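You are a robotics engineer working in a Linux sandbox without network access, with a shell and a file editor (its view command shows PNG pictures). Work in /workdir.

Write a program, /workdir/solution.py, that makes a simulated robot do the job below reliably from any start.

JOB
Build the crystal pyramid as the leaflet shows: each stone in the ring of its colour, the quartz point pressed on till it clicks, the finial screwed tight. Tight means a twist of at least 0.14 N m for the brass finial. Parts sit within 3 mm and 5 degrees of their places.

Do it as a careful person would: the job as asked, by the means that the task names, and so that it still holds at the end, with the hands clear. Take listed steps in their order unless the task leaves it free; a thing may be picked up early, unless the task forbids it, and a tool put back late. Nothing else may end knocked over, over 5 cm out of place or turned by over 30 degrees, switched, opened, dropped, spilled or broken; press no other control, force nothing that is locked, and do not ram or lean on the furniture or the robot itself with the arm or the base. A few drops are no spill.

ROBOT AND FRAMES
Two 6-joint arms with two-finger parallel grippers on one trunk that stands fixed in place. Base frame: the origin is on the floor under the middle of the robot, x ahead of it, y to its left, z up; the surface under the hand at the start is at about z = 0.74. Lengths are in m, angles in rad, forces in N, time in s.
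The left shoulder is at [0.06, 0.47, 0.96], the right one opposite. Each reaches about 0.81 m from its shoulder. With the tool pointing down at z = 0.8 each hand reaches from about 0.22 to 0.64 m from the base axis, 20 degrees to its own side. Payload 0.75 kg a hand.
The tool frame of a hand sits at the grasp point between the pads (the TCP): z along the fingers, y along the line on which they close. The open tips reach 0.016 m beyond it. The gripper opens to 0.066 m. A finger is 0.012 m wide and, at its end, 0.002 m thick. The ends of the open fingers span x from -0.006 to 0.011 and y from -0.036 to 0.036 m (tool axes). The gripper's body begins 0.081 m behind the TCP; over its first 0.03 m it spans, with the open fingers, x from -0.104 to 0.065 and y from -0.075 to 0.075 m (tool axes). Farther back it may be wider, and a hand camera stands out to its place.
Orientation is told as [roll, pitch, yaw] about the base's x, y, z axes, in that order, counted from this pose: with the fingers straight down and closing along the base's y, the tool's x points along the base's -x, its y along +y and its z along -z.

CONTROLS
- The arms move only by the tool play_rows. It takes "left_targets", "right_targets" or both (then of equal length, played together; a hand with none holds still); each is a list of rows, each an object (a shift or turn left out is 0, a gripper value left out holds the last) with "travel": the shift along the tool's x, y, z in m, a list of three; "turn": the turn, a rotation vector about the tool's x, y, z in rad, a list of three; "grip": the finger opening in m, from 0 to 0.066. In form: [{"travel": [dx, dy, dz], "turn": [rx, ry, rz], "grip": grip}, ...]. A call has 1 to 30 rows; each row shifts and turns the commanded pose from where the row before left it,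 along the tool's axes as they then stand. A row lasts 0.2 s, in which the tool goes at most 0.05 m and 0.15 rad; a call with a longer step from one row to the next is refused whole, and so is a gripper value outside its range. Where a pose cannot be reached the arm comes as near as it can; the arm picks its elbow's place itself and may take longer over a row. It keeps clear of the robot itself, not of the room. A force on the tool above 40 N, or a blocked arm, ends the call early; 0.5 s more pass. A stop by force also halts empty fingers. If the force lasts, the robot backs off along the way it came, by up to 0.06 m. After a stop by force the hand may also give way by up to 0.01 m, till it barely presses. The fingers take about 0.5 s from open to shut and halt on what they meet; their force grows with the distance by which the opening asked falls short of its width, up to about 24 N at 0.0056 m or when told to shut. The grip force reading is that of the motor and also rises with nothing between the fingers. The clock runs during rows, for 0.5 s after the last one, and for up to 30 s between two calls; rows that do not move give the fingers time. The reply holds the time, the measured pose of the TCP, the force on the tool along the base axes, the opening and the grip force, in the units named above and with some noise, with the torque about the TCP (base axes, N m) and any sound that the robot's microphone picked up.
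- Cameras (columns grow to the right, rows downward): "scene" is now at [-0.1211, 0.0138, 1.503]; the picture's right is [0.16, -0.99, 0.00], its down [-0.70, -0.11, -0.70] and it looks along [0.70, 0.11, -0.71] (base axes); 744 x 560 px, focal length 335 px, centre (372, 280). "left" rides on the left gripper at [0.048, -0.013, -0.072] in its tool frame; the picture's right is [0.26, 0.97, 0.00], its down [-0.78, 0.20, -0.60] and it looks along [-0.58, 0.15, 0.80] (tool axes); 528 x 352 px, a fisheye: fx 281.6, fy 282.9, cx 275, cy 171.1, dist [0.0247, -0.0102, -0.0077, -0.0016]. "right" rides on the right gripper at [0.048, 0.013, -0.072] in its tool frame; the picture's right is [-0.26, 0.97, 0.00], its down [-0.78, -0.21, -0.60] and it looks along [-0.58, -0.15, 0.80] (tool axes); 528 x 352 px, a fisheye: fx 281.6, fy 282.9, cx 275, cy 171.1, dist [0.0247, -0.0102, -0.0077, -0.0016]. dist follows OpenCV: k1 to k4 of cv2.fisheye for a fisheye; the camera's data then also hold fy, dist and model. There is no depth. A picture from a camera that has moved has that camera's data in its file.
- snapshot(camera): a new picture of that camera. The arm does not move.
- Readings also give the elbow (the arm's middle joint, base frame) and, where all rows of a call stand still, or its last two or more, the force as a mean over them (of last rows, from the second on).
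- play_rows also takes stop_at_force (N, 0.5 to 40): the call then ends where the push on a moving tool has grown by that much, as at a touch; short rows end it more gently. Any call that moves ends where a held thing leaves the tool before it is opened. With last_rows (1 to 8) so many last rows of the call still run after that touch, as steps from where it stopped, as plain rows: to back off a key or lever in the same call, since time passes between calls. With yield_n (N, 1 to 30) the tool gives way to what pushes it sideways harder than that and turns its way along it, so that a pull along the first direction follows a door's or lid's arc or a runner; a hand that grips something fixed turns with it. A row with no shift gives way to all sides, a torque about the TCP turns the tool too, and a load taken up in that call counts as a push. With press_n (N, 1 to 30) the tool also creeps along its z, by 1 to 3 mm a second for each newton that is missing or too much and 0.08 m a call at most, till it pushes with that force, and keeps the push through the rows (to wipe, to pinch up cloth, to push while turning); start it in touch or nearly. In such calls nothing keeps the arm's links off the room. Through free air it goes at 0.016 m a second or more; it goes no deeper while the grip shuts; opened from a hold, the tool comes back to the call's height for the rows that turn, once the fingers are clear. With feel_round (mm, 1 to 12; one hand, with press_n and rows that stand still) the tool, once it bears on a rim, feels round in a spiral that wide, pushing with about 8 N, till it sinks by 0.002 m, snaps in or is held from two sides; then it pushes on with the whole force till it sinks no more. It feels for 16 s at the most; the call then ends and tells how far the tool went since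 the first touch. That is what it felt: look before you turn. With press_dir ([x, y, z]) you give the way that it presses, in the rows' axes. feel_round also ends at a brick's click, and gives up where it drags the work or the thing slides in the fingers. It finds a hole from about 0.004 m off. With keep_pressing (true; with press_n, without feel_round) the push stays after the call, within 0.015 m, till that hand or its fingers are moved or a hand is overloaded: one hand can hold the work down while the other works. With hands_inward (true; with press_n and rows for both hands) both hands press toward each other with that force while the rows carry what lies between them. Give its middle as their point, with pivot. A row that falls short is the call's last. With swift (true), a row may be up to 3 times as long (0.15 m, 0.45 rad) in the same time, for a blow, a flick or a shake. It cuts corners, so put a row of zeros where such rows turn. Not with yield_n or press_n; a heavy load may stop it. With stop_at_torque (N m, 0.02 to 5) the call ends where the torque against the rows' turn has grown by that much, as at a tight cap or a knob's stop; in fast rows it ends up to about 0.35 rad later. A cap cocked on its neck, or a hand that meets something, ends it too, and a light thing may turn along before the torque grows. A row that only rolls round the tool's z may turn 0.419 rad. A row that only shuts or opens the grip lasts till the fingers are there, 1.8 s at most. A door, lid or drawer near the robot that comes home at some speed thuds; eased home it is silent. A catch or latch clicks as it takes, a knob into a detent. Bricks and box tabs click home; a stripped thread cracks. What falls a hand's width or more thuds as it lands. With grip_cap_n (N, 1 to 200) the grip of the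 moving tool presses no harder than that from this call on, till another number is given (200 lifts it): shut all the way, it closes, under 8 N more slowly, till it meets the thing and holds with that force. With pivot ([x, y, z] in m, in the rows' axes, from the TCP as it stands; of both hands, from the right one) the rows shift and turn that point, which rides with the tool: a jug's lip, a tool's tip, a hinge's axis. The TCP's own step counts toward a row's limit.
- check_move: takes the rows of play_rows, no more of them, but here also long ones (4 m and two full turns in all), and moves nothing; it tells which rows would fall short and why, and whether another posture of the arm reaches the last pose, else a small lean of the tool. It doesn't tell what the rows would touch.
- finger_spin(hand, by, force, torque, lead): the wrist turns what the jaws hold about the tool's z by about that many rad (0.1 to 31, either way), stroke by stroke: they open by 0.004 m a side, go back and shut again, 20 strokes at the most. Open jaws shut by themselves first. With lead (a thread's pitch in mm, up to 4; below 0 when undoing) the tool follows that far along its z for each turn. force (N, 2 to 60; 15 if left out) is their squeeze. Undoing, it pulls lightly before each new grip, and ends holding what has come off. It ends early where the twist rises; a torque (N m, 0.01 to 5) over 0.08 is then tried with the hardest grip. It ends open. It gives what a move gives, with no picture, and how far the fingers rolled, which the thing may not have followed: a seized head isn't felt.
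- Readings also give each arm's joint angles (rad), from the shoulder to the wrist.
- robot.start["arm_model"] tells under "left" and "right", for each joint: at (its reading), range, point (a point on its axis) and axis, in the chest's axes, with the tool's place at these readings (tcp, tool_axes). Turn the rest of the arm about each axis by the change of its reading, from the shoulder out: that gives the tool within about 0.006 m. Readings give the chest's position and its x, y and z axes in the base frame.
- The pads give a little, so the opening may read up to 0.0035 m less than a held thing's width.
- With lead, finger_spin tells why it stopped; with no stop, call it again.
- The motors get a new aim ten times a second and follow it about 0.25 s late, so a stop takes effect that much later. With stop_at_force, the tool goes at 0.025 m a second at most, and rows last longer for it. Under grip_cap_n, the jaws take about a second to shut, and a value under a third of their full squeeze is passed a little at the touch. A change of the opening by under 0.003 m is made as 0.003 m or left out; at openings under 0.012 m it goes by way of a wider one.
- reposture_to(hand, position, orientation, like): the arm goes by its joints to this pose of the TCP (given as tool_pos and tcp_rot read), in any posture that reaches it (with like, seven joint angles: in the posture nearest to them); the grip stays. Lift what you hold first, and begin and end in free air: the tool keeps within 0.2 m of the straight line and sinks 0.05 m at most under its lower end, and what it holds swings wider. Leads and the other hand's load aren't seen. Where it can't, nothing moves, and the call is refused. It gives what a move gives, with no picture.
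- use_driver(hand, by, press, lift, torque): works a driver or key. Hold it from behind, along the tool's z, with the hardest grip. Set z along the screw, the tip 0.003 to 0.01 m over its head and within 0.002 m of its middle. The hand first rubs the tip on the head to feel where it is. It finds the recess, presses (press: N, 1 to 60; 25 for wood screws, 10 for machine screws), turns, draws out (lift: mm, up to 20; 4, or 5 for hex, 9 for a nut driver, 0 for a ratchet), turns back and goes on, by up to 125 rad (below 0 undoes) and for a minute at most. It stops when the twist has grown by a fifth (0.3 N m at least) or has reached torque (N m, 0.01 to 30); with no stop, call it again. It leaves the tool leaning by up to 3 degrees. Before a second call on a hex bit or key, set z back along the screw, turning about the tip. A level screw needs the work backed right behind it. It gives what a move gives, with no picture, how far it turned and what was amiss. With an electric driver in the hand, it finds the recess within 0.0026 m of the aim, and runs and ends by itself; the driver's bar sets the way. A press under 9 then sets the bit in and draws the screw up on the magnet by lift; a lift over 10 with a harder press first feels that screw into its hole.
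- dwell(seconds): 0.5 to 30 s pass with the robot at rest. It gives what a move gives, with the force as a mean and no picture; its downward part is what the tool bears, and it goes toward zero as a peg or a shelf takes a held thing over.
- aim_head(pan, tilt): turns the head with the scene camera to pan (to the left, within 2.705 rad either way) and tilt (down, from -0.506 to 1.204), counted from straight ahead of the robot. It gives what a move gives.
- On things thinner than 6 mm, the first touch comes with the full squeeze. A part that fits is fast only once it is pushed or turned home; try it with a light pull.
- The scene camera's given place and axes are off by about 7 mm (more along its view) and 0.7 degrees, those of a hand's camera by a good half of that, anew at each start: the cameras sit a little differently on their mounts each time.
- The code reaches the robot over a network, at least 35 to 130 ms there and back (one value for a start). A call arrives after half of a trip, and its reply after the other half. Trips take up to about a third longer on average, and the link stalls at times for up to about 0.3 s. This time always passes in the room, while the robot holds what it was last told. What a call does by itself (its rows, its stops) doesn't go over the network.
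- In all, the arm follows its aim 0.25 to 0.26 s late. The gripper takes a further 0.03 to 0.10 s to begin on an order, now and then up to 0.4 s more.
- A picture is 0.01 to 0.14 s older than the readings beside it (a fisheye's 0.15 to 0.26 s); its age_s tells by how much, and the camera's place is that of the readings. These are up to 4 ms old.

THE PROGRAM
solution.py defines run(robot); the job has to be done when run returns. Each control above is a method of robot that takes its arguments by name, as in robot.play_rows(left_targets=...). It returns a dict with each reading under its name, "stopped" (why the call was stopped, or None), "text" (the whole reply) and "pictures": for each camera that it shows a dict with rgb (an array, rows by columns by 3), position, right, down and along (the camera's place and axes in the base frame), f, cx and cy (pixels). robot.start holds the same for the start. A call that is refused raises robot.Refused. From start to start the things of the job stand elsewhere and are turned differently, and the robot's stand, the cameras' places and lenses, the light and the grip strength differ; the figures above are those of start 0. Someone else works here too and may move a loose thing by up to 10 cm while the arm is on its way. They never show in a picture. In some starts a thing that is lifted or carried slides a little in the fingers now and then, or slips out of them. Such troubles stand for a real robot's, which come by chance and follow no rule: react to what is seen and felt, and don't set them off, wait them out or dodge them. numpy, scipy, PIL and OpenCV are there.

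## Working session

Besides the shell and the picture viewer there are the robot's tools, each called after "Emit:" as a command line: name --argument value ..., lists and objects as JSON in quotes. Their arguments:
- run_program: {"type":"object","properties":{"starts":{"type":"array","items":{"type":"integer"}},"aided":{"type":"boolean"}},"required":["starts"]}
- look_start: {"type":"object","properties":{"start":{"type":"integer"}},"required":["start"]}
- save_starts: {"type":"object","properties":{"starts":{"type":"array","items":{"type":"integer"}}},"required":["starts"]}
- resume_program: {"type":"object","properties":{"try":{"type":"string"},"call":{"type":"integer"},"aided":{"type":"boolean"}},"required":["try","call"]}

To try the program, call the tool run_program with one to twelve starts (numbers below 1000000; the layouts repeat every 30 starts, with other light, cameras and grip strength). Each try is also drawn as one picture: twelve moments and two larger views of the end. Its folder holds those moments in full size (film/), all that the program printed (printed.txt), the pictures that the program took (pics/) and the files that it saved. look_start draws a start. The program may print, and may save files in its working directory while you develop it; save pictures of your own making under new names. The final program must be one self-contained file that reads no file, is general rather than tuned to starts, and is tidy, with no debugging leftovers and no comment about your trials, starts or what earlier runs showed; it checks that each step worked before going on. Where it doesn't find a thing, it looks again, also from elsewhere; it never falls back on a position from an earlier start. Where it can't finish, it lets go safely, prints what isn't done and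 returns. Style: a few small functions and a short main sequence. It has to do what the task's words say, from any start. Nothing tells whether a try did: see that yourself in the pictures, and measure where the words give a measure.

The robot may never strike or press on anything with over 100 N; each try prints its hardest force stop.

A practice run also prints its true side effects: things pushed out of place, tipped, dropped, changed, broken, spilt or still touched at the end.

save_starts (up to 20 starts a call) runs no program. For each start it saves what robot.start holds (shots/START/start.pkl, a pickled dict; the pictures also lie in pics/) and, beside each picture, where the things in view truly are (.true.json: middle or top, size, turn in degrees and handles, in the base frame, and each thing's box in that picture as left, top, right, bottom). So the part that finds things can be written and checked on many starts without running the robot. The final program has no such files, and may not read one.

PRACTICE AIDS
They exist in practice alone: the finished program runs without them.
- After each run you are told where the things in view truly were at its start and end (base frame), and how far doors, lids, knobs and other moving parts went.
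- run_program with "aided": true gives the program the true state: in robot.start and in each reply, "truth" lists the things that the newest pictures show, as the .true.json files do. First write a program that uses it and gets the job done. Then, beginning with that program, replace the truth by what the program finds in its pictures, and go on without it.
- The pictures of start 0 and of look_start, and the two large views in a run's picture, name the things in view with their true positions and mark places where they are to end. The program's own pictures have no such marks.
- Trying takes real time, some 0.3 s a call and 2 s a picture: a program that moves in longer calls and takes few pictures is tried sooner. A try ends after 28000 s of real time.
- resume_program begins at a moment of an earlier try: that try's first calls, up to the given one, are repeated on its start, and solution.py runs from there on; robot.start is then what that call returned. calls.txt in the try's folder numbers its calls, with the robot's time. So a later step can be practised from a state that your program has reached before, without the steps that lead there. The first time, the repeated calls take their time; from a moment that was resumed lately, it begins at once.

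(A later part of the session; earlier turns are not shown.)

```bash
cd /workdir && cat src/i_plan.py src/j_moves.py src/k_job.py
```

```text
# ---------------------------------------------------------------------------------------------- planning

SPARE = 0.014
Plan = collections.namedtuple('Plan', 'cost arm grasp goal')


class Space:
    """The obstacles about a hand with some opening."""

    def __init__(self, clouds, opening):
        self.points, self.blocks = np.concatenate(clouds), hand_blocks(opening)
        self.owners = np.repeat(np.arange(len(clouds)), [len(cloud) for cloud in clouds])

    def gaps(self, pose):
        """The gap between the hand and each obstacle, the table last, up to 0.03."""
        local, gaps = carry(inv(pose), self.points), np.full(self.owners[-1] + 2, 0.03)
        near = (np.abs(local - (-0.02, 0, -0.12)) < (0.12, 0.11, 0.17)).all(1)
        np.minimum.at(gaps, self.owners[near], gaps_to_blocks(self.blocks, local[near]))
        gaps[-1] = min(carry(pose, HAND_CORNERS)[:, 2].min() - TABLE, 0.03)
        return gaps

    def strain(self, arm, pose, rise):
        """How awkward it is to come down to a pose from some height: tight, tilted or at the end of the reach."""
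        if abs(pose[2, 1]) > 0.2 or pose[2, 2] > -0.45:
            return np.inf
        slack = min(arm.slack(pose), arm.slack(raised(pose, rise)) + 0.1)
        if slack < 0.15:
            return np.inf
        gaps = np.minimum(self.gaps(pose), self.gaps(raised(pose, 0.025)))
        return np.inf if gaps.min() < 0.0015 else (0.006 / gaps - 0.2).sum() + 0.3 / slack + 5 * (1 + pose[2, 2])


def height_of(part):
    return part.shape.skin[:, 2].max()


def grasps(bench, arm, part):
    """For each grip of a part, its easiest turn: the strain, the grip and the tool pose in the part's frame."""
    space, own = Space(bench.obstacles(part), part.width + SPARE), part.shape.skin
    for grip in part.grips:
        if gaps_to_blocks(space.blocks[4:], carry(inv(grip), own)).min() > 0.004:
            options = [turn @ grip for turn in turns(part.order)]
            strains = [space.strain(arm, part.pose @ grasp, height_of(part) + 0.02) + shunning(part, part.pose @ grasp) for grasp in options]
            if min(strains) < np.inf:
                yield min(strains), grip, options[int(np.argmin(strains))]


def shunning(part, pose):
    """The extra strain of tool poses like those with which the part has given trouble."""
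    return sum(1.5 * np.exp(-norm(screw(inv(old) @ pose) * (10, 10, 10, 2, 2, 2)) ** 2) for old in part.shunned)


def best_plan(bench, arm, part, options, goal, facing=None):
    """The easiest of the grasps with which a part can also be brought to a goal; the camera likes to face a place."""
    space, best = Space(bench.obstacles(part), part.width + SPARE / 2), Plan(np.inf, arm, None, None)
    for cost, grip, grasp in sorted(options, key=lambda option: option[0]):
        for turn in turns(part.order) if cost < best.cost else []:
            tool = goal @ turn @ grip
            total = cost + space.strain(arm, tool, part.depth + 0.04) + shunning(part, tool)
            if facing is not None:
                total += 0.4 + 4 * (facing - tool[:3, 3])[:2] @ tool[:2, 0]
            best = min(best, Plan(total, arm, grasp, tool @ inv(grasp)), key=lambda plan: plan.cost)
    return best


def seating_plan(bench, part):
    goal = bench.plinth.pose @ part.seat
    plans = [best_plan(bench, arm, part, grasps(bench, arm, part), goal, bench.plinth.pose[:3, 3]) for arm in bench.arms]
    return min(plans, key=lambda plan: plan.cost)


def free_spots(bench, arm, part, reserved=()):
    """Resting poses for a part with room about them, within reach of an arm and handy for the left one, best first."""
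    floor, spots = Floor(bench.mat, bench.obstacles(part) + list(reserved)), []
    places, size = slab_points(0.22, 0.66, -0.4, 0.56, TABLE, 0.012), np.abs(part.shape.skin[:, :2]).max()
    left, own = (norm((places - shoulder(side))[:, :2], axis=1) - part.pinch[1] for side in (1, arm.side))
    costs = norm(places - part.pose[:3, 3], axis=1) + 8 * (np.maximum(left - 0.48, 0) + np.maximum(own - 0.54, 0) + np.maximum(0.32 - left, 0))
    for turn in turns(1 if part.order > 4 else 4, np.pi / 2):
        room = floor.room(places, carry(turn, slab_points(-size, size, -size, size, 0)))
        spots += [(costs[k] + 0.02 / min(room[k], 0.05), frame(places[k]) @ turn) for k in np.flatnonzero(room > 0.016)]
    chosen = []
    for cost, spot in sorted(spots, key=lambda pair: pair[0])[:300]:
        if all(norm(spot[:2] - other[:2]) > 0.04 for _, other in chosen):
            chosen.append((cost, spot))
    return chosen[:5]


def ferry_plan(bench, part, reserved=()):
    """The easiest way to stand a part somewhere handier."""
    plans = [Plan(np.inf, None, None, None)]
    for arm in bench.arms:
        options = list(grasps(bench, arm, part))
        for cost, spot in free_spots(bench, arm, part, reserved) if options else []:
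            plan = best_plan(bench, arm, part, options, spot)
            plans.append(plan._replace(cost=plan.cost + 2 * cost))
    return min(plans, key=lambda plan: plan.cost)


def sliding_routes(bench):
    """Ways to slide the plinth into easy reach of the left arm, best first: the poses passed and the parts in the way."""
    floor, routes = Floor(bench.mat, [bench.clutter, bench.rack.skin]), []
    start, yaw, edge = bench.plinth.pose[:3, 3], heading(bench.plinth.pose[:, 0]), PLINTH.marks[:96:2, :3]
    loose = [(part, part.skin[::5]) for part in bench.parts if not part.fitted and part.pose is not None]
    ends, margins = slab_points(0.26, 0.54, -0.05, 0.4, TABLE, 0.01), np.r_[0.02 * np.linspace(0, 1, 14) ** 0.5, 0.028]
    reaches = norm((ends - shoulder(1))[:, :2], axis=1)
    for end_yaw in (yaw, np.round(yaw / (np.pi / 2)) * np.pi / 2):
        rooms = floor.room(ends, carry(yawed(end_yaw), edge))
        for k, share in itertools.product(np.flatnonzero((np.abs(reaches - 0.44) < 0.05) & (rooms > 0.016)), (0.5, 0.75, 1)):
            via = start + (ends[k] - start) * (share, 1 - share, 0)
            places = np.r_[np.linspace(start, via, 8), np.linspace(via, ends[k], 8)[1:]]
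            route = [yawed(np.interp(n, (1, 8), (yaw, end_yaw)), place) for n, place in enumerate(places)]
            gaps = floor.gaps[floor.cells(np.array([carry(pose, edge) for pose in route]))].min(1)
            if gaps.min() >= min(gaps[0] - 0.001, 0.012):
                back = inv(route)[:, :2]
                blocking = [part for part, points in loose
                            if (np.abs(back[..., :3] @ points.T + back[..., 3:]).max(1).min(1) < 0.092 + margins).any()]
                cost = norm(np.diff(places, axis=0), axis=1).sum() + 0.1 * len(blocking) + 0.1 * abs(end_yaw - yaw)
                routes.append((cost + 4 * max(reaches[k] - 0.42, 0) + 0.003 / rooms[k], route, blocking))
    return [route[1:] for route in sorted(routes, key=lambda route: route[0])]


def sliding_grasp(bench, arm, route, blocking):
    """The easiest grip on the plinth's rim that lasts along a route, or None."""
    plinth = bench.plinth
    space, options = Space(bench.obstacles(plinth, *blocking), plinth.width + SPARE / 2), []
    for turn, grip in itertools.product(turns(4), plinth.grips):
        if all(arm.slack(pose @ turn @ grip) > 0.15 for pose in route):
            strains = [space.strain(arm, pose @ turn @ grip, 0.04) for pose in route[::3]]
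            options.append((np.mean(strains) + shunning(plinth, route[0] @ turn @ grip), turn @ grip))
    cost, grasp = min(options, key=lambda pair: pair[0], default=(np.inf, None))
    return grasp if cost < np.inf else None


# ---------------------------------------------------------------------------------------------- moving things

def travel(bench, arm, goal, opening=None):
    """Goes up, across and down to a pose, as low as the things on the way allow."""
    space = Space(bench.obstacles(arm.load), max(opening or 0, arm.opening))
    tree, lowest = KDTree(space.points), carry(arm.hold, arm.load.shape.skin[::3]) if arm.load else PAD[None, :3, 3]

    def free(pose):
        points = carry(pose, lowest)
        return min(space.gaps(pose).min(), tree.query(points)[0].min(), points[:, 2].min() - TABLE) > 0.022

    for level in np.arange(0.78, 1.14, 0.015):
        up, over = (arm.within_reach(raised(pose, max(level - pose[2, 3], 0))) for pose in (arm.pose, goal))
        if all(free(arm.pose_at(joints)) for joints in arm.arc(arm.joints_for(up), arm.joints_for(over))):
            break
    else:
        raise Trouble('there is no free way')
    if level > arm.pose[2, 3]:
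        arm.glide(up)
    arm.sweep(over, opening)
    if level > goal[2, 3]:
        arm.settle(over, 0.003)
        arm.glide(goal)


def park(bench, arm):
    if norm(arm.pose[:3, 3] - arm.rest_pose()[:3, 3]) > 0.04:
        travel(bench, arm, arm.rest_pose())


def call_up(bench, arm):
    """Makes room for one arm by parking the other."""
    park(bench, bench.arms[arm is bench.arms[0]])


def look_from(bench, arm, pose):
    call_up(bench, arm)
    travel(bench, arm, pose, None if arm.load else OPEN)
    return arm.picture()


def above(bench, arm, part, pose):
    """The lowest pose over a given one at which the open hand is clear of a part and of all else."""
    space, pose = Space(bench.obstacles(), OPEN), raised(pose, part.skin[:, 2].max() + 0.025 - (pose @ PAD)[2, 3])
    while space.gaps(pose).min() < 0.015:
        pose = raised(pose, 0.01)
    return arm.within_reach(pose)


def pick(bench, arm, part, grasp):
    """Looks at a part from close by, and takes hold of it."""
    planned = part.pose @ grasp
    bench.spot(part, look_from(bench, arm, above(bench, arm, part, planned)))
    goal = part.pose @ grasp
    if norm(screw(inv(planned) @ goal) * (1, 1, 1, 0.06, 0.06, 0.06)) > 0.012:
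        raise Trouble(f'the {part.name} has moved')
    part.shunned.append(goal)
    arm.grip(part.width + SPARE)
    arm.settle(arm.within_reach(raised(goal, arm.pose[2, 3] - goal[2, 3])), 0.0015)
    arm.glide(raised(goal, 0.008), 0.006, stop_at_force=15)
    arm.glide(goal, 0.004)
    arm.settle(goal, 0.0012)
    arm.grip(0)
    if not -0.0045 < arm.opening - part.width < 0.004:
        raise Trouble(f'the {part.name} is not in the fingers')
    hold = inv(arm.pose) @ part.pose
    arm.load, arm.hold = part, frame((0, -carry(hold @ grasp, PAD[:3, 3])[1], 0)) @ hold
    part.shunned.pop()


def check_load(bench, arm):
    """Sees how the held part sits in the fingers, and gives the picture."""
    part, picture = arm.load, arm.picture()
    spread = [0.002, 0.0005, 0.002, 0.1 if part.pinch[1] else 0.02, 0.06, 0.02]
    pose, quality, _ = fit([picture], part.shape, part.pose, spread, bench.things(part), (14, 10, 6, 4, 3, 2, 2), inv(arm.hold) @ PAD)
    if quality > 0.4:
        part.pose, arm.hold = pose, inv(arm.pose) @ pose
    return picture


def lift(bench, arm):
    arm.glide(raised(arm.pose, 0.02), 0.004)
    check_load(bench, arm)


def let_go(arm):
    part, arm.load = arm.load, None
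    arm.grip(part.width + SPARE)
    arm.glide(arm.within_reach(raised(arm.pose, part.skin[:, 2].max() + 0.02 - (arm.pose @ PAD)[2, 3])), 0.008)


def set_down(bench, arm, goal):
    """Stands the held part on the table."""
    part = arm.load
    travel(bench, arm, raised(goal, 0.025) @ inv(arm.hold))
    check_load(bench, arm)
    arm.glide(raised(goal, 0.006) @ inv(arm.hold), 0.006)
    arm.steer(between(arm.pose, raised(goal, -0.002) @ inv(arm.hold), 0.003), stop_at_force=6)
    part.pose = upright(part.pose)
    let_go(arm)


def ferry(bench, part, reserved=()):
    plan = ferry_plan(bench, part, reserved)
    if plan.cost == np.inf:
        raise Trouble(f'the {part.name} cannot be reached')
    pick(bench, plan.arm, part, plan.grasp)
    lift(bench, plan.arm)
    set_down(bench, plan.arm, plan.goal)


def line_up(bench, arm, place):
    """Brings the held part just over its seat, given in the plinth's frame. Gives the tool's pose with the part home."""
    for gap in (0.01, 0.004):
        home = bench.spot_plinth(check_load(bench, arm)) @ place @ inv(arm.hold)
        arm.settle(raised(home, arm_depth(arm) + gap), 0.15 * gap)
    return home


def arm_depth(arm):
    return arm.load.depth


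def press(arm, force, rows=1, **options):
    arm.play([arm.sent] * rows, press_n=force, press_dir=(-arm.pose[2, :3]).tolist(), **options)


def insert(bench, arm, goal):
    """Puts the held part into or onto its mate, feeling for the hole if need be."""
    part, place = arm.load, inv(bench.plinth.pose) @ goal
    travel(bench, arm, raised(goal, part.depth + 0.02) @ inv(arm.hold))
    for _ in range(3):
        home = line_up(bench, arm, place)
        arm.steer(between(arm.pose, raised(home, -0.006), 0.003), stop_at_force=8)
        if arm.pose[2, 3] - home[2, 3] > part.depth - 0.004:
            press(arm, 8, feel_round=4)
        if arm.pose[2, 3] - home[2, 3] < part.depth - 0.004:
            return home
        arm.glide(raised(home, part.depth + 0.015), 0.005)
    raise Trouble(f'the {part.name} does not go home')


# ---------------------------------------------------------------------------------------------- the job

def calibrate(bench, arms, count):
    """Shows the plinth to each hand's camera from several sides, and works out the arms' errors. Gives the pictures."""
    taken = []
    for arm in arms:
        views = most_unlike(arm, clear_views(bench, arm, carry(bench.plinth.pose, CENTRE * MM), (0.915, 0.98)), count)
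        pictures = [look_from(bench, arm, view) for view in views]
        if arm.mat is None:
            arm.mount, arm.mat = find_mount(arm, pictures), mat_colour(pictures)
            for picture in pictures:
                picture.mount = arm.mount
                picture.classify(arm.mat)
        taken += [(arm, picture) for picture in pictures]
    bench.plinth_poses.append(bench.plinth.pose)
    unused = list(taken)
    for _ in range(3):
        for arm, picture in list(unused):
            picture.pose = arm.pose_at(picture.joints) @ arm.mount
            pose, quality, information = find_plinth(picture, bench.plinth.pose, bench.things(bench.plinth))
            if quality > 0.65:
                bench.sightings.append((arm, picture.joints, len(bench.plinth_poses) - 1, inv(picture.pose) @ pose, information))
                unused.remove((arm, picture))
        bench.set_plinth(solve_offsets(bench.arms, bench.sightings, bench.plinth_poses)[-1])
    for arm, picture in taken:
        picture.pose = arm.pose_at(picture.joints) @ arm.mount
    return [picture for _, picture in taken]


def clear_views(bench, arm, target, heights):
    space = Space(bench.obstacles(), OPEN)
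    return [view for view in views_of(arm, target, heights) if space.gaps(view).min() > 0.025]


def look_around(bench):
    """Pictures of the whole table from both hands and from the head."""
    pictures = []
    for arm in bench.arms:
        for x, y in ((0.3, 0.36), (0.6, 0.38), (0.58, 0.1), (0.3, 0.1)):
            pictures += [look_from(bench, arm, view) for view in clear_views(bench, arm, np.array([x, y * arm.side, TABLE]), (1.0,))[:1]]
        park(bench, arm)
    return pictures + [bench.head_picture()]


def get_bearings(bench):
    """Calibrates the arms and the head on the plinth, and finds everything on the table."""
    for arm in bench.arms:
        arm.reposture(arm.joints_for(arm.rest_pose()))
    bench.robot.aim_head(pan=0.05, tilt=0.9)
    head = bench.head_picture()
    bench.set_plinth(bench.find(bench.plinth, [head])[1])
    rough = bench.plinth.pose
    bench.map_table([head])
    pictures = calibrate(bench, bench.arms[::-1], 7)
    bench.head_error = bench.plinth.pose @ inv(fit([head], PLINTH, rough, [0.01] * 5 + [0.02], radii=(3, 2, 2))[0])
    pictures += look_around(bench)
    bench.rack.pose = upright(bench.find(bench.rack, pictures, shape=FULL_RACK)[1])
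    for part, slot in zip([part for part in bench.parts if part.width == 0.012], RACK_SLOTS):
        part.pose = bench.rack.pose @ frame(np.array(slot) * MM)
    for part in sorted(bench.parts, key=lambda part: (part.order > 4, part.shape in (DISC, QUARTZ))):
        if part.pose is None:
            part.pose = upright(bench.find(part, pictures)[1])
    bench.map_table(pictures)


def draw_plinth_near(bench):
    """Clears a way and slides the plinth to where the left arm reaches all over it."""
    arm, plinth = bench.arms[0], bench.plinth
    if norm((plinth.pose[:3, 3] - shoulder(1))[:2]) < 0.44:
        return
    for route, blocking in sliding_routes(bench)[:40]:
        grasp = sliding_grasp(bench, arm, route, blocking)
        if grasp is not None:
            break
    for part in blocking:
        ferry(bench, part, [carry(pose, PLINTH.skin) for pose in route])
    pick(bench, arm, plinth, grasp)
    arm.steer([step for before, after in zip(route, route[1:]) for step in between(before @ inv(arm.hold), after @ inv(arm.hold), 0.008)])
    bench.set_plinth(plinth.pose)
    let_go(arm)
    bench.spot(plinth, look_from(bench, arm, clear_views(bench, arm, carry(plinth.pose, CENTRE * MM), (0.92,))[0]))
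    calibrate(bench, [arm], 6)


def fit_part(bench, part):
    plan = seating_plan(bench, part)
    if plan.cost == np.inf:
        ferry(bench, part)
        plan = seating_plan(bench, part)
    if plan.cost == np.inf:
        raise Trouble('no plan')
    arm = plan.arm
    pick(bench, arm, part, plan.grasp)
    lift(bench, arm)
    insert(bench, arm, plan.goal)
    if part.shape is QUARTZ:
        press(arm, 26, 20)
    if part.shape is FINIAL:
        arm.note(bench.robot.finger_spin(hand=arm.name, by=31, force=20, torque=0.2, lead=1.0))
        arm.note(bench.robot.finger_spin(hand=arm.name, by=31, force=20, torque=0.2, lead=1.0))
        arm.adrift = True
    part.fitted = True
    let_go(arm)
    bench.set_plinth(bench.plinth.pose)
    arm.grip(OPEN)
    arm.picture()


def run(robot):
    bench = Bench(robot)
    get_bearings(bench)
    draw_plinth_near(bench)
    for part in bench.parts:
        for _ in range(2):
            try:
                fit_part(bench, part)
                break
            except Trouble as trouble:
                print(trouble)
                if part.pose is None or any(arm.load for arm in bench.arms):
                    return
                for arm in bench.arms:
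                    if arm.pose[2, 3] < 0.9:
                        arm.grip(part.width + SPARE)
                        arm.glide(arm.within_reach(raised(arm.pose, 0.1)))
    for arm in bench.arms:
        park(bench, arm)
```

```bash
cd /workdir && cat dev/trace.py dev/build.py dev/n.sh dev/dry.py dev/S.py dev/ds10.py; ls dev runs | head -120
```

```text
# ---- development tracing (not part of the final program)
import pickle as _pk, time as _tm, traceback as _tb
np.set_printoptions(suppress=True, linewidth=250, precision=1)
_D = {'n': 0, 't': 0, 'depth': 0, 'pic': 0, 'bench': None}
def note(*a):
    with open('notes.txt', 'a') as f: print('%4d %5.0f' % (_D['n'], _D['t']), ' ' * _D['depth'], *[round(x, 2) if isinstance(x, float) else x for x in a], file=f)
def keep(*a):
    with open('keep.pkl', 'ab') as f: _pk.dump(a, f)
class _Log:
    def __init__(s, robot):
        s._r, s.start, s.Refused = robot, robot.start, robot.Refused
        s._put('start', {}, robot.start)
    def _put(s, name, kw, o):
        d = {k: v for k, v in o.items() if k != 'pictures'}; _D['t'] = d.get('t', _D['t'])
        with open('log.pkl', 'ab') as f: _pk.dump((_D['n'], name, kw, d), f)
    def __getattr__(s, name):
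        def call(**kw):
            o = getattr(s._r, name)(**kw); _D['n'] += 1; s._put(name, kw, o)
            odd = {k: v for k, v in o.items() if not k.startswith(('left_', 'right_', 'chest', 'head pan')) and k not in ('t', 'text', 'pictures', 'truth') and v and 'joints allow' not in k and 'changed by as much' not in str(v)}
            opts = {k: v for k, v in kw.items() if k in ('press_n', 'feel_round', 'stop_at_force', 'by')}
            if odd and name != 'snapshot' or 'press_n' in opts: note('>', name, opts, odd)
            return o
        return call
def _short(x):
    if isinstance(x, (Part, Arm)): return x.name
    if isinstance(x, Plan): return 'plan(%.1f %s %s)' % (x.cost, x.arm and x.arm.name, None if x.grasp is None else round(np.degrees(np.arccos(-x.grasp[2, 2]))))
    if isinstance(x, np.ndarray) and x.shape == (4, 4): return str(np.round(x[:3, 3] * 1e3).astype(int))
    if isinstance(x, (bool, str)): return str(x)
    return ''
def _wrap(name):
    f = globals()[name]
    def g(*a, **k):
        quiet = name.endswith('plan')
        if not quiet: note(name, *[s for s in map(_short, a) if s])
        _D['depth'] += 1
        try: r = f(*a, **k)
        except Trouble as e:
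            if not hasattr(e, 'told'): note('TROUBLE', e); e.told = 1
            raise
        finally: _D['depth'] -= 1
        if quiet: note(name, _short(r))
        return r
    globals()[name] = g
for _n in TRACED:
    if _n in globals(): _wrap(_n)
_NAMES = {id(v): k for k, v in list(globals().items()) if isinstance(v, Shape)}; _NAMES.update({id(v): k for k, v in STONE.items()})
_fit, _picture, _settle, _steer, _grip, _binit = fit, Arm.picture, Arm.settle, Arm.steer, Arm.grip, Bench.__init__
def fit(pictures, shape, pose, spread, others=(), *a, **k):
    r = _fit(pictures, shape, pose, spread, others, *a, **k); p = pictures[0]
    if len(pictures) == 1 and hasattr(p, 'number') and id(shape) in _NAMES:
        keep('fit', p.number, _NAMES[id(shape)], pose, r[0], r[1], p.pose, [(_NAMES[id(o.shape)], o.pose) for o in others])
        if p.number == _D['pic']: note('fit', '#%d' % p.number, _NAMES[id(shape)], 'q%.2f' % r[1], 'c%.2f' % colour_match(pictures, shape, r[0], others), screw(inv(pose) @ r[0]) * 1e3)
    return r
def _pic(s):
    p = _picture(s); _D['pic'] += 1; p.number = _D['pic']; keep('pic', p.number, _D['n'], s.side, p.pose, s.mount, s.opening, s.mat, s.joints); return p
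def _set(s, goal, *a, **k):
    n = _D['n']; r = _settle(s, goal, *a, **k)
    if not a or a[0] < 0.0013: note('settled', _D['n'] - n, (s.pose @ PAD - goal @ PAD)[:3, 3] * 1e3, screw(inv(goal) @ s.pose)[3:] * 1e3)
    return r
def _st(s, path, **k):
    r = _steer(s, path, **k)
    if k and (r or k.get('stop_at_force', 99) < 15): note('steered', k, 'left', (s.pose @ PAD - path[-1] @ PAD)[:3, 3] * 1e3, 'z', (s.load.pose[2, 3] - TABLE) * 1e3 if s.load else '', np.array(s.reply[s.name + '_ft_force']))
    return r
def _gr(s, o, *a, **k):
    r = _grip(s, o, *a, **k)
    if o == 0: note('grip', s.opening * 1e3, s.reply[s.name + '_gripper_force'])
    return r
def _bi(s, robot): _binit(s, robot); _D['bench'] = s
Arm.picture, Arm.settle, Arm.steer, Arm.grip, Bench.__init__ = _pic, _set, _st, _gr, _bi
_press = press
def press(arm, *a, **k):
    before = arm.pose; r = _press(arm, *a, **k); note('pressed', (arm.pose - before)[:3, 3] * 1e3, 'z', (arm.load.pose[2, 3] - TABLE) * 1e3 if arm.load else '', np.array(arm.reply[arm.name + '_ft_force'])); return r
def _state():
    b = _D['bench']
    return dict(bench={k: v for k, v in b.__dict__.items() if k not in ('robot', 'arms', 'plinth', 'rack', 'parts', 'sightings')},
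                arms=[{k: v for k, v in a.__dict__.items() if k not in ('robot', 'reply', 'load')} for a in b.arms],
                parts=[{k: v for k, v in p.__dict__.items() if k not in ('shape', 'grips', 'stances')} for p in [b.plinth, b.rack] + b.parts],
                sightings=[(s[0].side, *s[1:]) for s in b.sightings])
def _checkpoint(name):
    f = globals()[name]
    def g(*a, **k): keep('state', _D['n'], name, _short(a[-1]), _state()); return f(*a, **k)
    globals()[name] = g
for _n in ('fit_part', 'draw_plinth_near'): _checkpoint(_n)
_run = run
def run(robot):
    try: _run(_Log(robot))
    except Exception: note(_tb.format_exc()); print(_tb.format_exc()[-300:])
    note('END cpu', _tm.process_time())
import sys,glob
TRACED="\nTRACED = 'get_bearings calibrate look_around draw_plinth_near fit_part ferry pick lift set_down insert seating_plan ferry_plan recover look_for screw_tight click_home inspect'.split()\n"
def source(): return ''.join(open(f).read() for f in sorted(glob.glob('/workdir/src/*.py')))
def traced(extra=''): return source()+extra+TRACED+open('/workdir/dev/trace.py').read()
if __name__=='__main__':
    open('/workdir/solution.py','w').write((source() if sys.argv[1:]==['final'] else traced(''.join(open(f).read() for f in sys.argv[1:]))).rstrip()+'\n')
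#!/bin/bash
# dev/n.sh run_dir from to [pattern]
awk -v a=${2:-0} -v b=${3:-99999} '($1+0>=a && $1+0<=b)' runs/$1/notes.txt | grep -v "play_rows {[^}]*} {\"[a-z]* joints allow" | grep -v "force on the tool changed by as much" | sed -E 's/"[a-z]+ joints allow a turn[^]]*\],? ?//; s/ +/ /g; s/\[ /[/g; s/\{.stop_at_force.: ([0-9]+)\}/F\1/' | grep -E "${4:-.}" | cut -c1-220 | head -${N:-70}
import sys; sys.path.insert(0,'/workdir/dev')
from S import *
class R: pass
def mk(L):
    r=R(); r.start=readlog('/workdir/runs/010_start30')[0][3]; b=Bench(r); b.mat,b.clutter,poses=L
    for t,p in zip([b.plinth,b.rack]+b.parts,poses): t.pose=p
    return b
def tilt(plan): return round(np.degrees(np.arctan2(-plan.grasp[2,0],-plan.grasp[2,2])))
def dry(b):
    route,blk=sliding_routes(b)[0]; out=[]
    for p in blk:
        pl=ferry_plan(b,p,[carry(q,PLINTH.skin) for q in route]); out.append('F:%s %.1f'%(p.name[:3],pl.cost))
        if pl.arm: p.pose=pl.goal
    g=sliding_grasp(b,b.arms[0],route,blk); b.set_plinth(route[-1]); out.append('r=%.2f%s'%(norm((route[-1][:3,3]-shoulder(1))[:2]),' NOGRIP' if g is None else ''))
    for p in b.parts:
        for k in range(3):
            pl=seating_plan(b,p)
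            if pl.cost<np.inf: break
            f=ferry_plan(b,p); out.append('F%s%.1f'%(f.arm.name[0] if f.arm else '-',f.cost))
            if not f.arm: break
            p.pose=f.goal
        out.append('%s %s%.1f/%s'%(p.name[:2],'' if pl.arm.side==1 else 'R',pl.cost,tilt(pl) if pl.grasp is not None else '')); p.fitted=True; b.set_plinth(b.plinth.pose)
    return ' '.join(out)
if __name__=='__main__':
    LAY=pickle.load(open(sys.argv[1],'rb'))
    for s,L in list(LAY.items())[int(sys.argv[2])::2]: t0=time.time(); print(s,dry(mk(L)),round(time.time()-t0),flush=True)
import glob as _g, pickle, json, sys, time
for _f in sorted(_g.glob('/workdir/src/*.py')): exec(compile(open(_f).read(),_f,'exec'))
np.set_printoptions(precision=2,suppress=True,linewidth=200)
glob=_g
def loadpic(f):
    f=f[:-4] if f.endswith('.png') else f
    p=json.load(open(f+'.json')); p['rgb']=cv2.imread(f+'.png')[...,::-1].copy(); return p
def campose(p):
    T=np.eye(4); T[:3,:3]=Rotation.from_matrix(np.array([p['right'],p['down'],p['along']]).T).as_matrix(); T[:3,3]=p['position']; return T
def draw(pic,items,box=None,scale=3,others=(),gamma=1):
    im=cv2.resize((255*(pic.rgb[...,::-1]/255.)**gamma).astype('u1'),None,fx=scale,fy=scale,interpolation=cv2.INTER_CUBIC); allp=[]
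    for shape,pose in items:
        P,uv,nr,b=outline(pic,shape,pose,others); allp.append(uv)
        for (u,v),k in zip((uv+.5)*scale-.5,b): cv2.circle(im,(int(round(u)),int(round(v))),0 if scale<3 else 1,(255,255,0) if k else (0,255,0),-1)
    if box:
        uv=np.concatenate(allp); c=(uv.min(0)+uv.max(0))/2*scale if len(uv) else np.array([0,0]); im=cv2.getRectSubPix(im,(box,box),tuple(np.round(c)))
    return im
def grid(ims,out,cols=4):
    h=max(i.shape[0] for i in ims); w=max(i.shape[1] for i in ims); M=np.zeros((-(-len(ims)//cols)*h,cols*w,3),'u1')
    for k,im in enumerate(ims): M[k//cols*h:k//cols*h+im.shape[0],k%cols*w:k%cols*w+im.shape[1]]=im
    cv2.imwrite(out,M)
def readlog(d):
    out=[]
    with open(d+'/log.pkl','rb') as f:
        while True:
            try: out.append(pickle.load(f))
            except EOFError: return out
def kept(d):
    out=[]
    with open(d+'/keep.pkl','rb') as f:
        while True:
            try: out.append(pickle.load(f))
            except EOFError: return out
import sys; sys.path.insert(0,'/workdir/dev')
from S import *; from truth import truth
class R: pass
def load(d):
    K=kept(d); log=readlog(d); r=R(); r.start=log[0][3]; arms=[Arm(r,'left'),Arm(r,'right')]; cal=[k for k in K if k[0]=='calib'][0]
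    for a,c in zip(arms,cal[1]): a.offsets,a.base,a.mount,a.mat=c
    c2=pickle.load(open('/workdir/dev/cal10.pkl','rb'))[d]
    for a,c in zip(arms,c2[0]): a.offsets,a.base,a.tool=c
    fs=sorted(f for f in glob.glob(d+'/pics/*.png') if '/000_' not in f); pics=[]
    hd=loadpic(fs[0]); head=Picture(hd,campose(hd)); head.mat=mat_colour([head]); head.classify(head.mat); head.file=fs[0]
    for f,k in zip(fs[1:],[k for k in K if k[0] in('view','land')]):
        a=arms['right' in f]; j,taut=(k[3],k[4]) if k[0]=='view' else (k[2],k[3])
        p=Picture(loadpic(f),a.pose_at(j)@a.mount,a.mount,OPEN); p.joints,p.taut,p.arm,p.kind,p.file=j,taut,a,k[0],f; pics.append(p)
    for a in arms: a.mat=mat_colour([p for p in pics if p.arm is a and p.kind=='view'])
    for p in pics: p.classify(p.arm.mat)
    return arms,head,pics,c2[1],cal[3]
dev:
S.py
ba.pkl
ba_finger.py
ba_plinth.py
base0.py
base1.py
build.py
cal10.pkl
dims.py
dry.py
ds10.py
ds7.py
exp2.py
exp3.py
finger.pkl
found10.pkl
kin.py
lay10.pkl
logwrap.py
mont.py
n.sh
ov.py
plot.py
pv.py
top.py
trace.py
traits.pkl
truth.py
vis0.py
x_tie.py

runs:
002_start1
004_start0
005_start13
006_start22
006_start25
006_start7
007_start21
007_start3
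008_start1
009_start26
009_start29
009_start6
010_start30
010_start32
010_start35
010_start36
010_start37
010_start39
010_start44
010_start51
010_start54
010_start59
011_start30
011_start35
011_start36
011_start37
011_start39
011_start44
012_start30
012_start35
012_start36
```

View /workdir/start0/pics/000_scene.png

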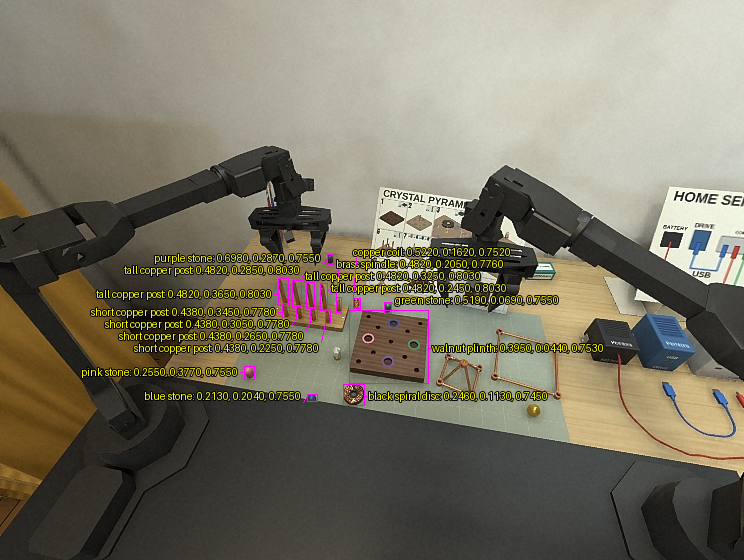

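```bash
cd /workdir && ls runs/011_start35 runs/011_start35/film | head -30; cat dev/x_tie.py; cat dev/pv.py; N=140 dev/n.sh 011_start35 60 330
```

```text
runs/011_start35:
calls.txt
film
film.png
keep.pkl
log.pkl
notes.txt
pics
printed.txt
solution.py

runs/011_start35/film:
00_0s.png
01_41s.png
02_90s.png
03_156s.png
04_223s.png
05_318s.png
06_451s.png
07_625s.png
08_854s.png
09_1012s.png
10_1184s.png
11_1350s.png


def rows_for(arm, path):
    poses = [forward(j, arm.side) for j in [arm.sent, *path]]
    steps = [screw(inv(a) @ b) for a, b in zip(poses, poses[1:])]
    return [{'travel': s[:3].tolist(), 'turn': s[3:].tolist()} for s in steps]


def tips(arm):
    return carry(arm.pose, np.array([(x, s * arm.opening / 2, 0.0163) for x in (-0.003, 0.005) for s in (1, -1)]))[:, 2].min() - TABLE


def state(bench, arm, tag):
    o = bench.robot.snapshot(camera=arm.name)
    note(tag, [(t['centre'], t.get('tilt'), t['yaw']) for t in o.get('truth', []) if 'tie' in t['name']], 'tip', tips(arm) * 1e3, 'w', arm.opening * 1e3)


def run(robot):
    bench = Bench(robot)
    get_bearings(bench)
    arm, tie = bench.arms[1], bench.parts[-3]
    d = np.array([1, 1, 0]) / 2 ** 0.5
    eye = np.array([72, 72, 7.5]) * MM
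    grips = {'V': [pointing(a, 0, eye - 0.0013 * d) @ inv(PAD) for a in (-np.pi / 4, 3 * np.pi / 4)],
             'across': [pointing(-3 * np.pi / 4, 0.35, eye + 0.003 * d) @ inv(PAD), pointing(np.pi / 4, -0.35, eye + 0.003 * d) @ inv(PAD)],
             'Vroll': [frame(eye - 0.0013 * d, 0.2 * np.array([-1, 1, 0]) / 2 ** 0.5) @ pointing(a, 0) @ inv(PAD) for a in (-np.pi / 4, 3 * np.pi / 4)],
             'bar': [pointing(a, 0, (0, 0.072, 0.0075)) @ inv(PAD) for a in (0, np.pi)],
             'bar35': [pointing(a, 0.6, (0, 0.072, 0.0075)) @ inv(PAD) for a in (0, np.pi)]}
    for name, options in grips.items():
        try:
            space = Space(bench.obstacles(tie), 0.035)
            grasp = min((turn @ g for turn in turns(4) for g in options), key=lambda g: space.strain(arm, tie.pose @ g, 0.05) + 5 * norm((tie.pose @ g)[:2, 3] - shoulder(-1)[:2]))
            picture = look_from(bench, arm, above(bench, arm, tie, raised(tie.pose @ grasp, 0.0)))
            pose, q, _ = fit([picture], TIE, tie.pose, spread_of(tie, tie.pose), (), (20, 14, 10, 8, 6, 4, 3, 2, 2))
            tie.pose = upright(pose)
            goal = tie.pose @ grasp
            note('GRIP', name, 'reach', norm(goal[:2, 3] - shoulder(-1)[:2]))
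            arm.grip(0.034)
            arm.glide(raised(goal, 0.012), 0.006)
            arm.settle(raised(goal, 0.006))
            arm.steer(between(arm.pose, raised(goal, -0.015), 0.002), stop_at_force=6)
            note('touch', tips(arm) * 1e3, np.array(arm.reply['right_ft_force']))
            if arm.adrift:
                arm.reposture(arm.joints_for(raised(arm.pose, 0.002)))
            note('tips', tips(arm) * 1e3, np.array(arm.reply['right_ft_force']))
            arm.grip(0)
            start = arm.pose
            state(bench, arm, 'shut')
            arm.glide(raised(start, 0.06), 0.008)
            state(bench, arm, 'up')
            arm.note(robot.dwell(seconds=10))
            state(bench, arm, '10 s')
            arm.glide(frame((0, 0.02, 0)) @ raised(start, 0.06), 0.008)
            arm.glide(raised(start, 0.06), 0.008)
            arm.note(robot.dwell(seconds=25))
            state(bench, arm, '40 s')
            arm.glide(raised(start, 0.005), 0.008)
            arm.grip(0.034)
            arm.glide(raised(start, 0.04), 0.008)
        except Trouble as e:
            note('T', e)
            arm.grip(0.04)
            arm.glide(raised(arm.pose, 0.05))
    park(bench, arm)
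    arm = bench.arms[0]
    arm.offsets, arm.base, arm.tool = np.zeros(6), np.eye(4), np.eye(4)
    rs = np.random.RandomState(int(robot.start['left_tool_pos'][0] * 1e4))
    for k in range(110):
        goal = pointing(rs.uniform(-np.pi, np.pi), rs.choice([-0.5, 0, 0, 0.3, 0.5, 0.8]), (0.36, rs.uniform(0.05, 0.3), rs.choice([0.755, 0.775, 0.81, 0.85])))
        if arm.slack(goal) < 0.1 or arm.slack(frame((-0.2, 0, 0)) @ goal) < 0.05:
            continue
        end = arm.joints_for(goal)
        path = [arm.sent + (end - arm.sent) * s for s in np.linspace(0, 1, 7)[1:]] + [arm.joints_for(frame((-x, 0, 0)) @ goal) for x in np.arange(1, 22) * 0.01]
        try:
            o = robot.check_move(left_targets=rows_for(arm, path))
            keep('deck', goal, o['text'])
        except Exception as e:
            keep('deck', goal, repr(e))
"""pv.py run numbers... : draws traced fits on the hand pictures"""
import sys; sys.path.insert(0,'/workdir/dev')
from S import *
SH={k:v for k,v in globals().items() if isinstance(v,Shape)}; SH.update(STONE)
def pics_of(d):
    K=kept(d); files=sorted(f for f in glob.glob(d+'/pics/*.png') if 'scene' not in f and not f.split('/')[-1].startswith('000'))
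    files.sort(key=lambda f:int(f.split('/')[-1].split('_')[0]))
    P={k[1]:k for k in K if k[0]=='pic'}; F={}
    for k in K:
        if k[0]=='fit': F.setdefault(k[1],[]).append(k)
    return files,P,F,K
def getpic(files,P,n,classify=True):
    _,num,call,side,pose,mount,opening,mat,joints=P[n]; p=Picture(loadpic(files[n-1]),pose,mount,opening); p.joints=joints; p.side=side
    if mat is not None and classify: p.classify(mat)
    return p
if __name__=='__main__':
    d='/workdir/runs/'+sys.argv[1]; files,P,F,K=pics_of(d); ims=[]; opts=dict(a.split('=') for a in sys.argv[2:] if '=' in a)
    sc=float(opts.get('s',1.5)); box=int(opts.get('box',0))
    for n in [int(a) for a in sys.argv[2:] if '=' not in a]:
        p=getpic(files,P,n,False); last={}
        for f in F.get(n,[]):
            if f[2] not in last or f[5]>last[f[2]][5]-0.02: last[f[2]]=f
            p.pose=f[6]
        items=[(SH[k],f[4]) for k,f in last.items() if not(box and k=='PLINTH' and len(last)>1)]
        im=draw(p,[] if 'raw' in opts and not box else items,box or None,sc,gamma=float(opts.get('g',0.8))); cv2.putText(im,str(n),(5,18),0,0.6,(0,255,255),2); ims.append(im)
    grid(ims,'/tmp/v.png',int(opts.get('c',2)))
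 60 163 settled 0 [0.2 -0.6 0.3] [1. 0.8 -3.4]
 61 164 grip 17.3 32.9
 61 164 lift left
 63 166 fit #24 COIL q0.77 c0.79 [0.7 0.2 0.1 4.9 0.6 -0. ]
 63 166 set_down left [303 264 740]
 68 175 fit #25 COIL q0.79 c0.88 [0. 0.2 0.2 7.5 -6.6 0.1]
 70 178 steered F6 left [0.3 0.2 1. ] z -1.01 [0. 1.1 4.3]
 72 180 ferry pink stone
 72 180 ferry_plan plan(2.2 left 10)
 72 180 pick left pink stone [1 -4 30]
 78 193 fit #26 pink q0.76 c0.97 [-0. -0.5 -0.2 0. -0. 0. ]
 82 199 settled 0 [0.5 -0.7 0.5] [-1.3 -2.6 0.5]
 83 200 grip 18.2 33.3
 83 200 lift left
 85 202 fit #27 pink q0.76 c0.84 [0.2 0. -0.6 -66.9 -16.4 -0.2]
 85 202 set_down left [363 359 740]
 90 208 fit #28 pink q0.86 c0.97 [-1.3 2.3 1.5 108.4 43.5 1.4]
 92 211 steered F6 left [0. 0. 2.] z -0.03 [-0.3 0.6 1.2]
 94 214 ferry finial
 94 214 ferry_plan plan(3.8 right 0)
 94 214 pick right finial [2 0 26]
 98 223 fit #29 FINIAL q0.87 c0.98 [0.2 -0.5 -0.5 0. 0. -0. ]
 102 228 settled 0 [-0.3 -0.4 -0.7] [5.8 1.1 1. ]
 103 229 grip 25.9 33.2
 103 229 lift right
 105 231 fit #30 FINIAL q0.91 c0.96 [-0.7 0.2 1. 1.8 10.6 -0. ]
 105 231 set_down right [244 -44 740]
 110 236 fit #31 FINIAL q0.91 c0.94 [-0.2 -0. 0.2 0.9 1.6 0. ]
 112 240 steered F6 left [1.4 1.1 2.8] z 0.77 [-1.3 -1.1 -0.2]
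 114 243 pick left plinth [2 -82 36]
 121 256 fit #32 PLINTH q0.95 c0.93 [-0. 0.3 -0.4 0.6 -0.6 -2.4]
 128 263 settled 3 [-1.1 -0.1 -0.5] [4. 2.3 6. ]
 129 264 grip 21.1 32.4
 135 276 fit #33 PLINTH q0.94 c0.88 [0.8 -0.5 1. 0.3 -1.2 -8.5]
 135 276 calibrate
 148 301 fit #39 PLINTH q0.96 c0.91 [0.3 -2.4 0.5 -3.5 -4.8 -65.4]
 148 301 fit_part spindle
 148 301 seating_plan plan(3.6 left 10)
 148 301 pick left spindle [0 0 42]
 152 312 fit #40 SPINDLE q0.68 c0.91 [-1.7 -2.6 -0.1 -12.5 22.3 -0.1]
 156 318 settled 0 [-0.3 0.3 1.5] [-2. 1.5 -1. ]
 157 319 grip 10.7 33.4
 157 319 lift left
 159 321 fit #41 SPINDLE q0.67 c0.92 [0.3 1.5 -0.5 5.4 -8.5 0.2]
 159 321 insert left [331 110 750]
 165 336 fit #42 SPINDLE q0.80 c0.88 [-0.4 1.4 -0.8 11.9 7.9 -0.1]
 165 336 fit #42 PLINTH q0.95 c0.83 [0.2 -0.1 -0.3 2.4 -2.2 -0.1]
 168 338 fit #43 SPINDLE q0.80 c0.89 [-0.2 0.3 -0.2 -2.3 2.8 0.1]
 168 338 fit #43 PLINTH q0.95 c0.80 [0.2 -0.2 0.3 1.8 -3.4 -6.3]
 173 343 settled 5 [-1.2 0.6 -0.8] [6.2 3.6 2.3]
 174 346 steered F8 left [-0.1 -0.5 6. ] z 10.24 [-0.8 0.5 2.8]
 178 350 fit_part disc
 178 350 seating_plan plan(3.5 left 10)
 178 350 pick left disc [0 0 20]
 185 366 fit #45 DISC q0.85 c0.95 [-1.1 -0.2 -2.7 -0.2 0. -0. ]
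 194 376 settled 5 [1.1 0.3 1.1] [0.7 4. -7.8]
 195 377 grip 48.3 32.7
 195 377 lift left
 197 379 fit #46 DISC q0.66 c0.95 [-0.5 -0.5 0.1 11.4 2.9 0.6]
 197 379 insert left [331 110 766]
 203 393 fit #47 DISC q0.83 c0.95 [0.1 -0.5 0.7 -21.6 -0.2 0.1]
 203 393 fit #47 PLINTH q0.93 c0.82 [0.5 0.9 -0.1 1.5 -2.9 4.1]
 205 395 fit #48 DISC q0.84 c0.95 [0.2 -0.3 -0.3 -41.4 -11.3 0.3]
 205 395 fit #48 PLINTH q0.94 c0.85 [-0.6 -0.7 -0.5 0.1 -3.4 1.1]
 207 398 settled 2 [-0. -0.4 -0.6] [4.5 0.5 2.8]
 208 402 steered F8 left [0.2 0.6 6.5] z 26.0 [-0.6 0.2 0.3]
 212 405 fit_part coil
 212 405 seating_plan plan(2.9 left 10)
 212 405 pick left coil [-4 0 25]
 218 415 fit #50 COIL q0.49 c0.87 [-0.1 -0.6 -0.2 0. 0.1 -0. ]
 218 415 fit #50 COIL q0.57 c0.87 [-0.6 0.7 -0. 0. 0.1 -0. ]
 218 415 fit #50 COIL q0.08 c0.92 [-5.8 2.2 0. -0. -0. 0. ]
 218 415 TROUBLE the coil has moved
 220 418 fit_part coil
 220 418 seating_plan plan(2.9 left 10)
 220 418 pick left coil [0 0 25]
 223 427 fit #51 COIL q0.78 c0.93 [-0.8 1.1 -0. 0.1 0. 0. ]
 227 432 settled 1 [-0. -0.3 -0.6] [0.5 -6.5 1.8]
 228 433 grip 17.3 32.7
 228 433 lift left
 230 435 fit #52 COIL q0.68 c0.82 [0. -0. -0.6 5. -0.5 -0. ]
 230 435 insert left [331 110 776]
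 233 441 fit #53 COIL q0.66 c0.83 [0. 0.1 -0.2 -1.3 -1. -0. ]
 233 441 fit #53 PLINTH q0.94 c0.84 [-0.5 -0.9 0.2 -3. -0.2 -1.9]
 235 442 fit #54 COIL q0.72 c0.86 [-0.1 0.8 -0.4 14.8 2.9 0. ]
 235 442 fit #54 PLINTH q0.95 c0.87 [0.1 0.5 -0.2 -2.9 -0.3 2. ]
 240 446 settled 5 [0.3 -0.7 -1.2] [3.9 -1.4 3. ]
 241 451 steered F8 left [0. 0.6 5.8] z 35.62 [-0.5 1.5 -1.1]
 245 454 fit_part quartz point
 245 454 seating_plan plan(4.7 left 20)
 245 454 pick left quartz point [-2 0 30]
 251 463 fit #56 QUARTZ q0.64 c0.68 [-3.7 0.4 0.1 0.2 0. 0. ]
 251 463 fit #56 QUARTZ q0.64 c0.68 [2.3 0.4 0.1 0.2 0. 0. ]
 259 475 settled 0 [1. -0.4 0.9] [2.5 -5.7 1.3]
 260 476 grip 17.8 32.8
 260 476 lift left
 262 478 fit #57 QUARTZ q0.68 c0.29 [2.2 0.1 -1. 2.8 -44.7 0.1]
 262 478 insert left [331 110 800]
 265 483 fit #58 QUARTZ q0.69 c0.24 [-0.2 0.1 0.1 1. 15.3 -0. ]
 265 483 fit #58 PLINTH q0.95 c0.83 [-1. -0.9 0.4 -2.2 2.2 -0.1]
 267 484 fit #59 QUARTZ q0.60 c0.27 [0.3 0.2 -0.2 0.3 -4.2 0.2]
 267 484 fit #59 PLINTH q0.95 c0.86 [2.1 1.3 0.7 -0.1 -0. 0.5]
 270 487 settled 3 [-0.2 0.2 -0.2] [-0.4 1. -1.2]
 271 489 steered F8 left [1.6 -0.2 10. ] z 64.71 [-0.8 1.4 4. ]
 272 494 pressed [3.2 -3.2 -2.6] z 62.17 [-6.1 10.1 25.2]
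 276 498 fit_part tall post
 276 498 seating_plan plan(3.1 left 0)
 276 498 pick left tall post [0 2 48]
 282 507 fit #61 TALL_POST q0.69 c0.95 [-2.3 0.1 -0. 8. 13.3 -0. ]
 290 518 settled 1 [-0.4 -0.4 -1. ] [-0.3 3.4 -2. ]
 291 519 grip 10.7 33.3
 291 519 lift left
 293 521 fit #62 TALL_POST q0.75 c0.95 [0.1 0.1 -1. -5.5 -8.9 -0.3]
 293 521 insert left [370 68 750]
 300 541 fit #63 TALL_POST q0.88 c0.95 [0.1 -0.2 0. -1.6 1.8 0.1]
 300 541 fit #63 PLINTH q0.81 c0.72 [-0.5 0.3 -0.7 -1.2 -0.9 0.2]
 302 543 fit #64 TALL_POST q0.85 c0.95 [-0.1 0.1 0. 1.5 2.2 -0.1]
 302 543 fit #64 PLINTH q0.90 c0.87 [-0.3 -0.2 -0.1 -1.3 -2.4 -1.5]
 303 544 settled 1 [0.1 0.4 -0.1] [-1.6 1.6 -1.7]
 304 547 steered F8 left [-0.5 0.5 6.6] z 10.48 [-0.8 1.2 -0.5]
 308 552 fit_part tall post
 308 552 seating_plan plan(2.7 left 0)
 308 552 pick left tall post [0 2 48]
 316 572 fit #66 TALL_POST q0.86 c0.95 [-1.9 2.5 -0.1 30.7 7. 0. ]
 321 582 settled 1 [0.3 -0.2 -0.1] [0.4 2.7 0.3]
 322 582 grip 10.7 33.3
 322 582 lift left
 324 584 fit #67 TALL_POST q0.78 c0.95 [0.1 -2.4 -1.7 -38. -12.3 0. ]
 324 584 insert left [373 148 750]
 330 600 fit #68 TALL_POST q0.86 c0.95 [0. -0.8 0.1 -6.4 4.8 0.3]
 330 600 fit #68 PLINTH q0.85 c0.79 [-0.7 -0.1 -1. 1. -1.6 0.8]
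```

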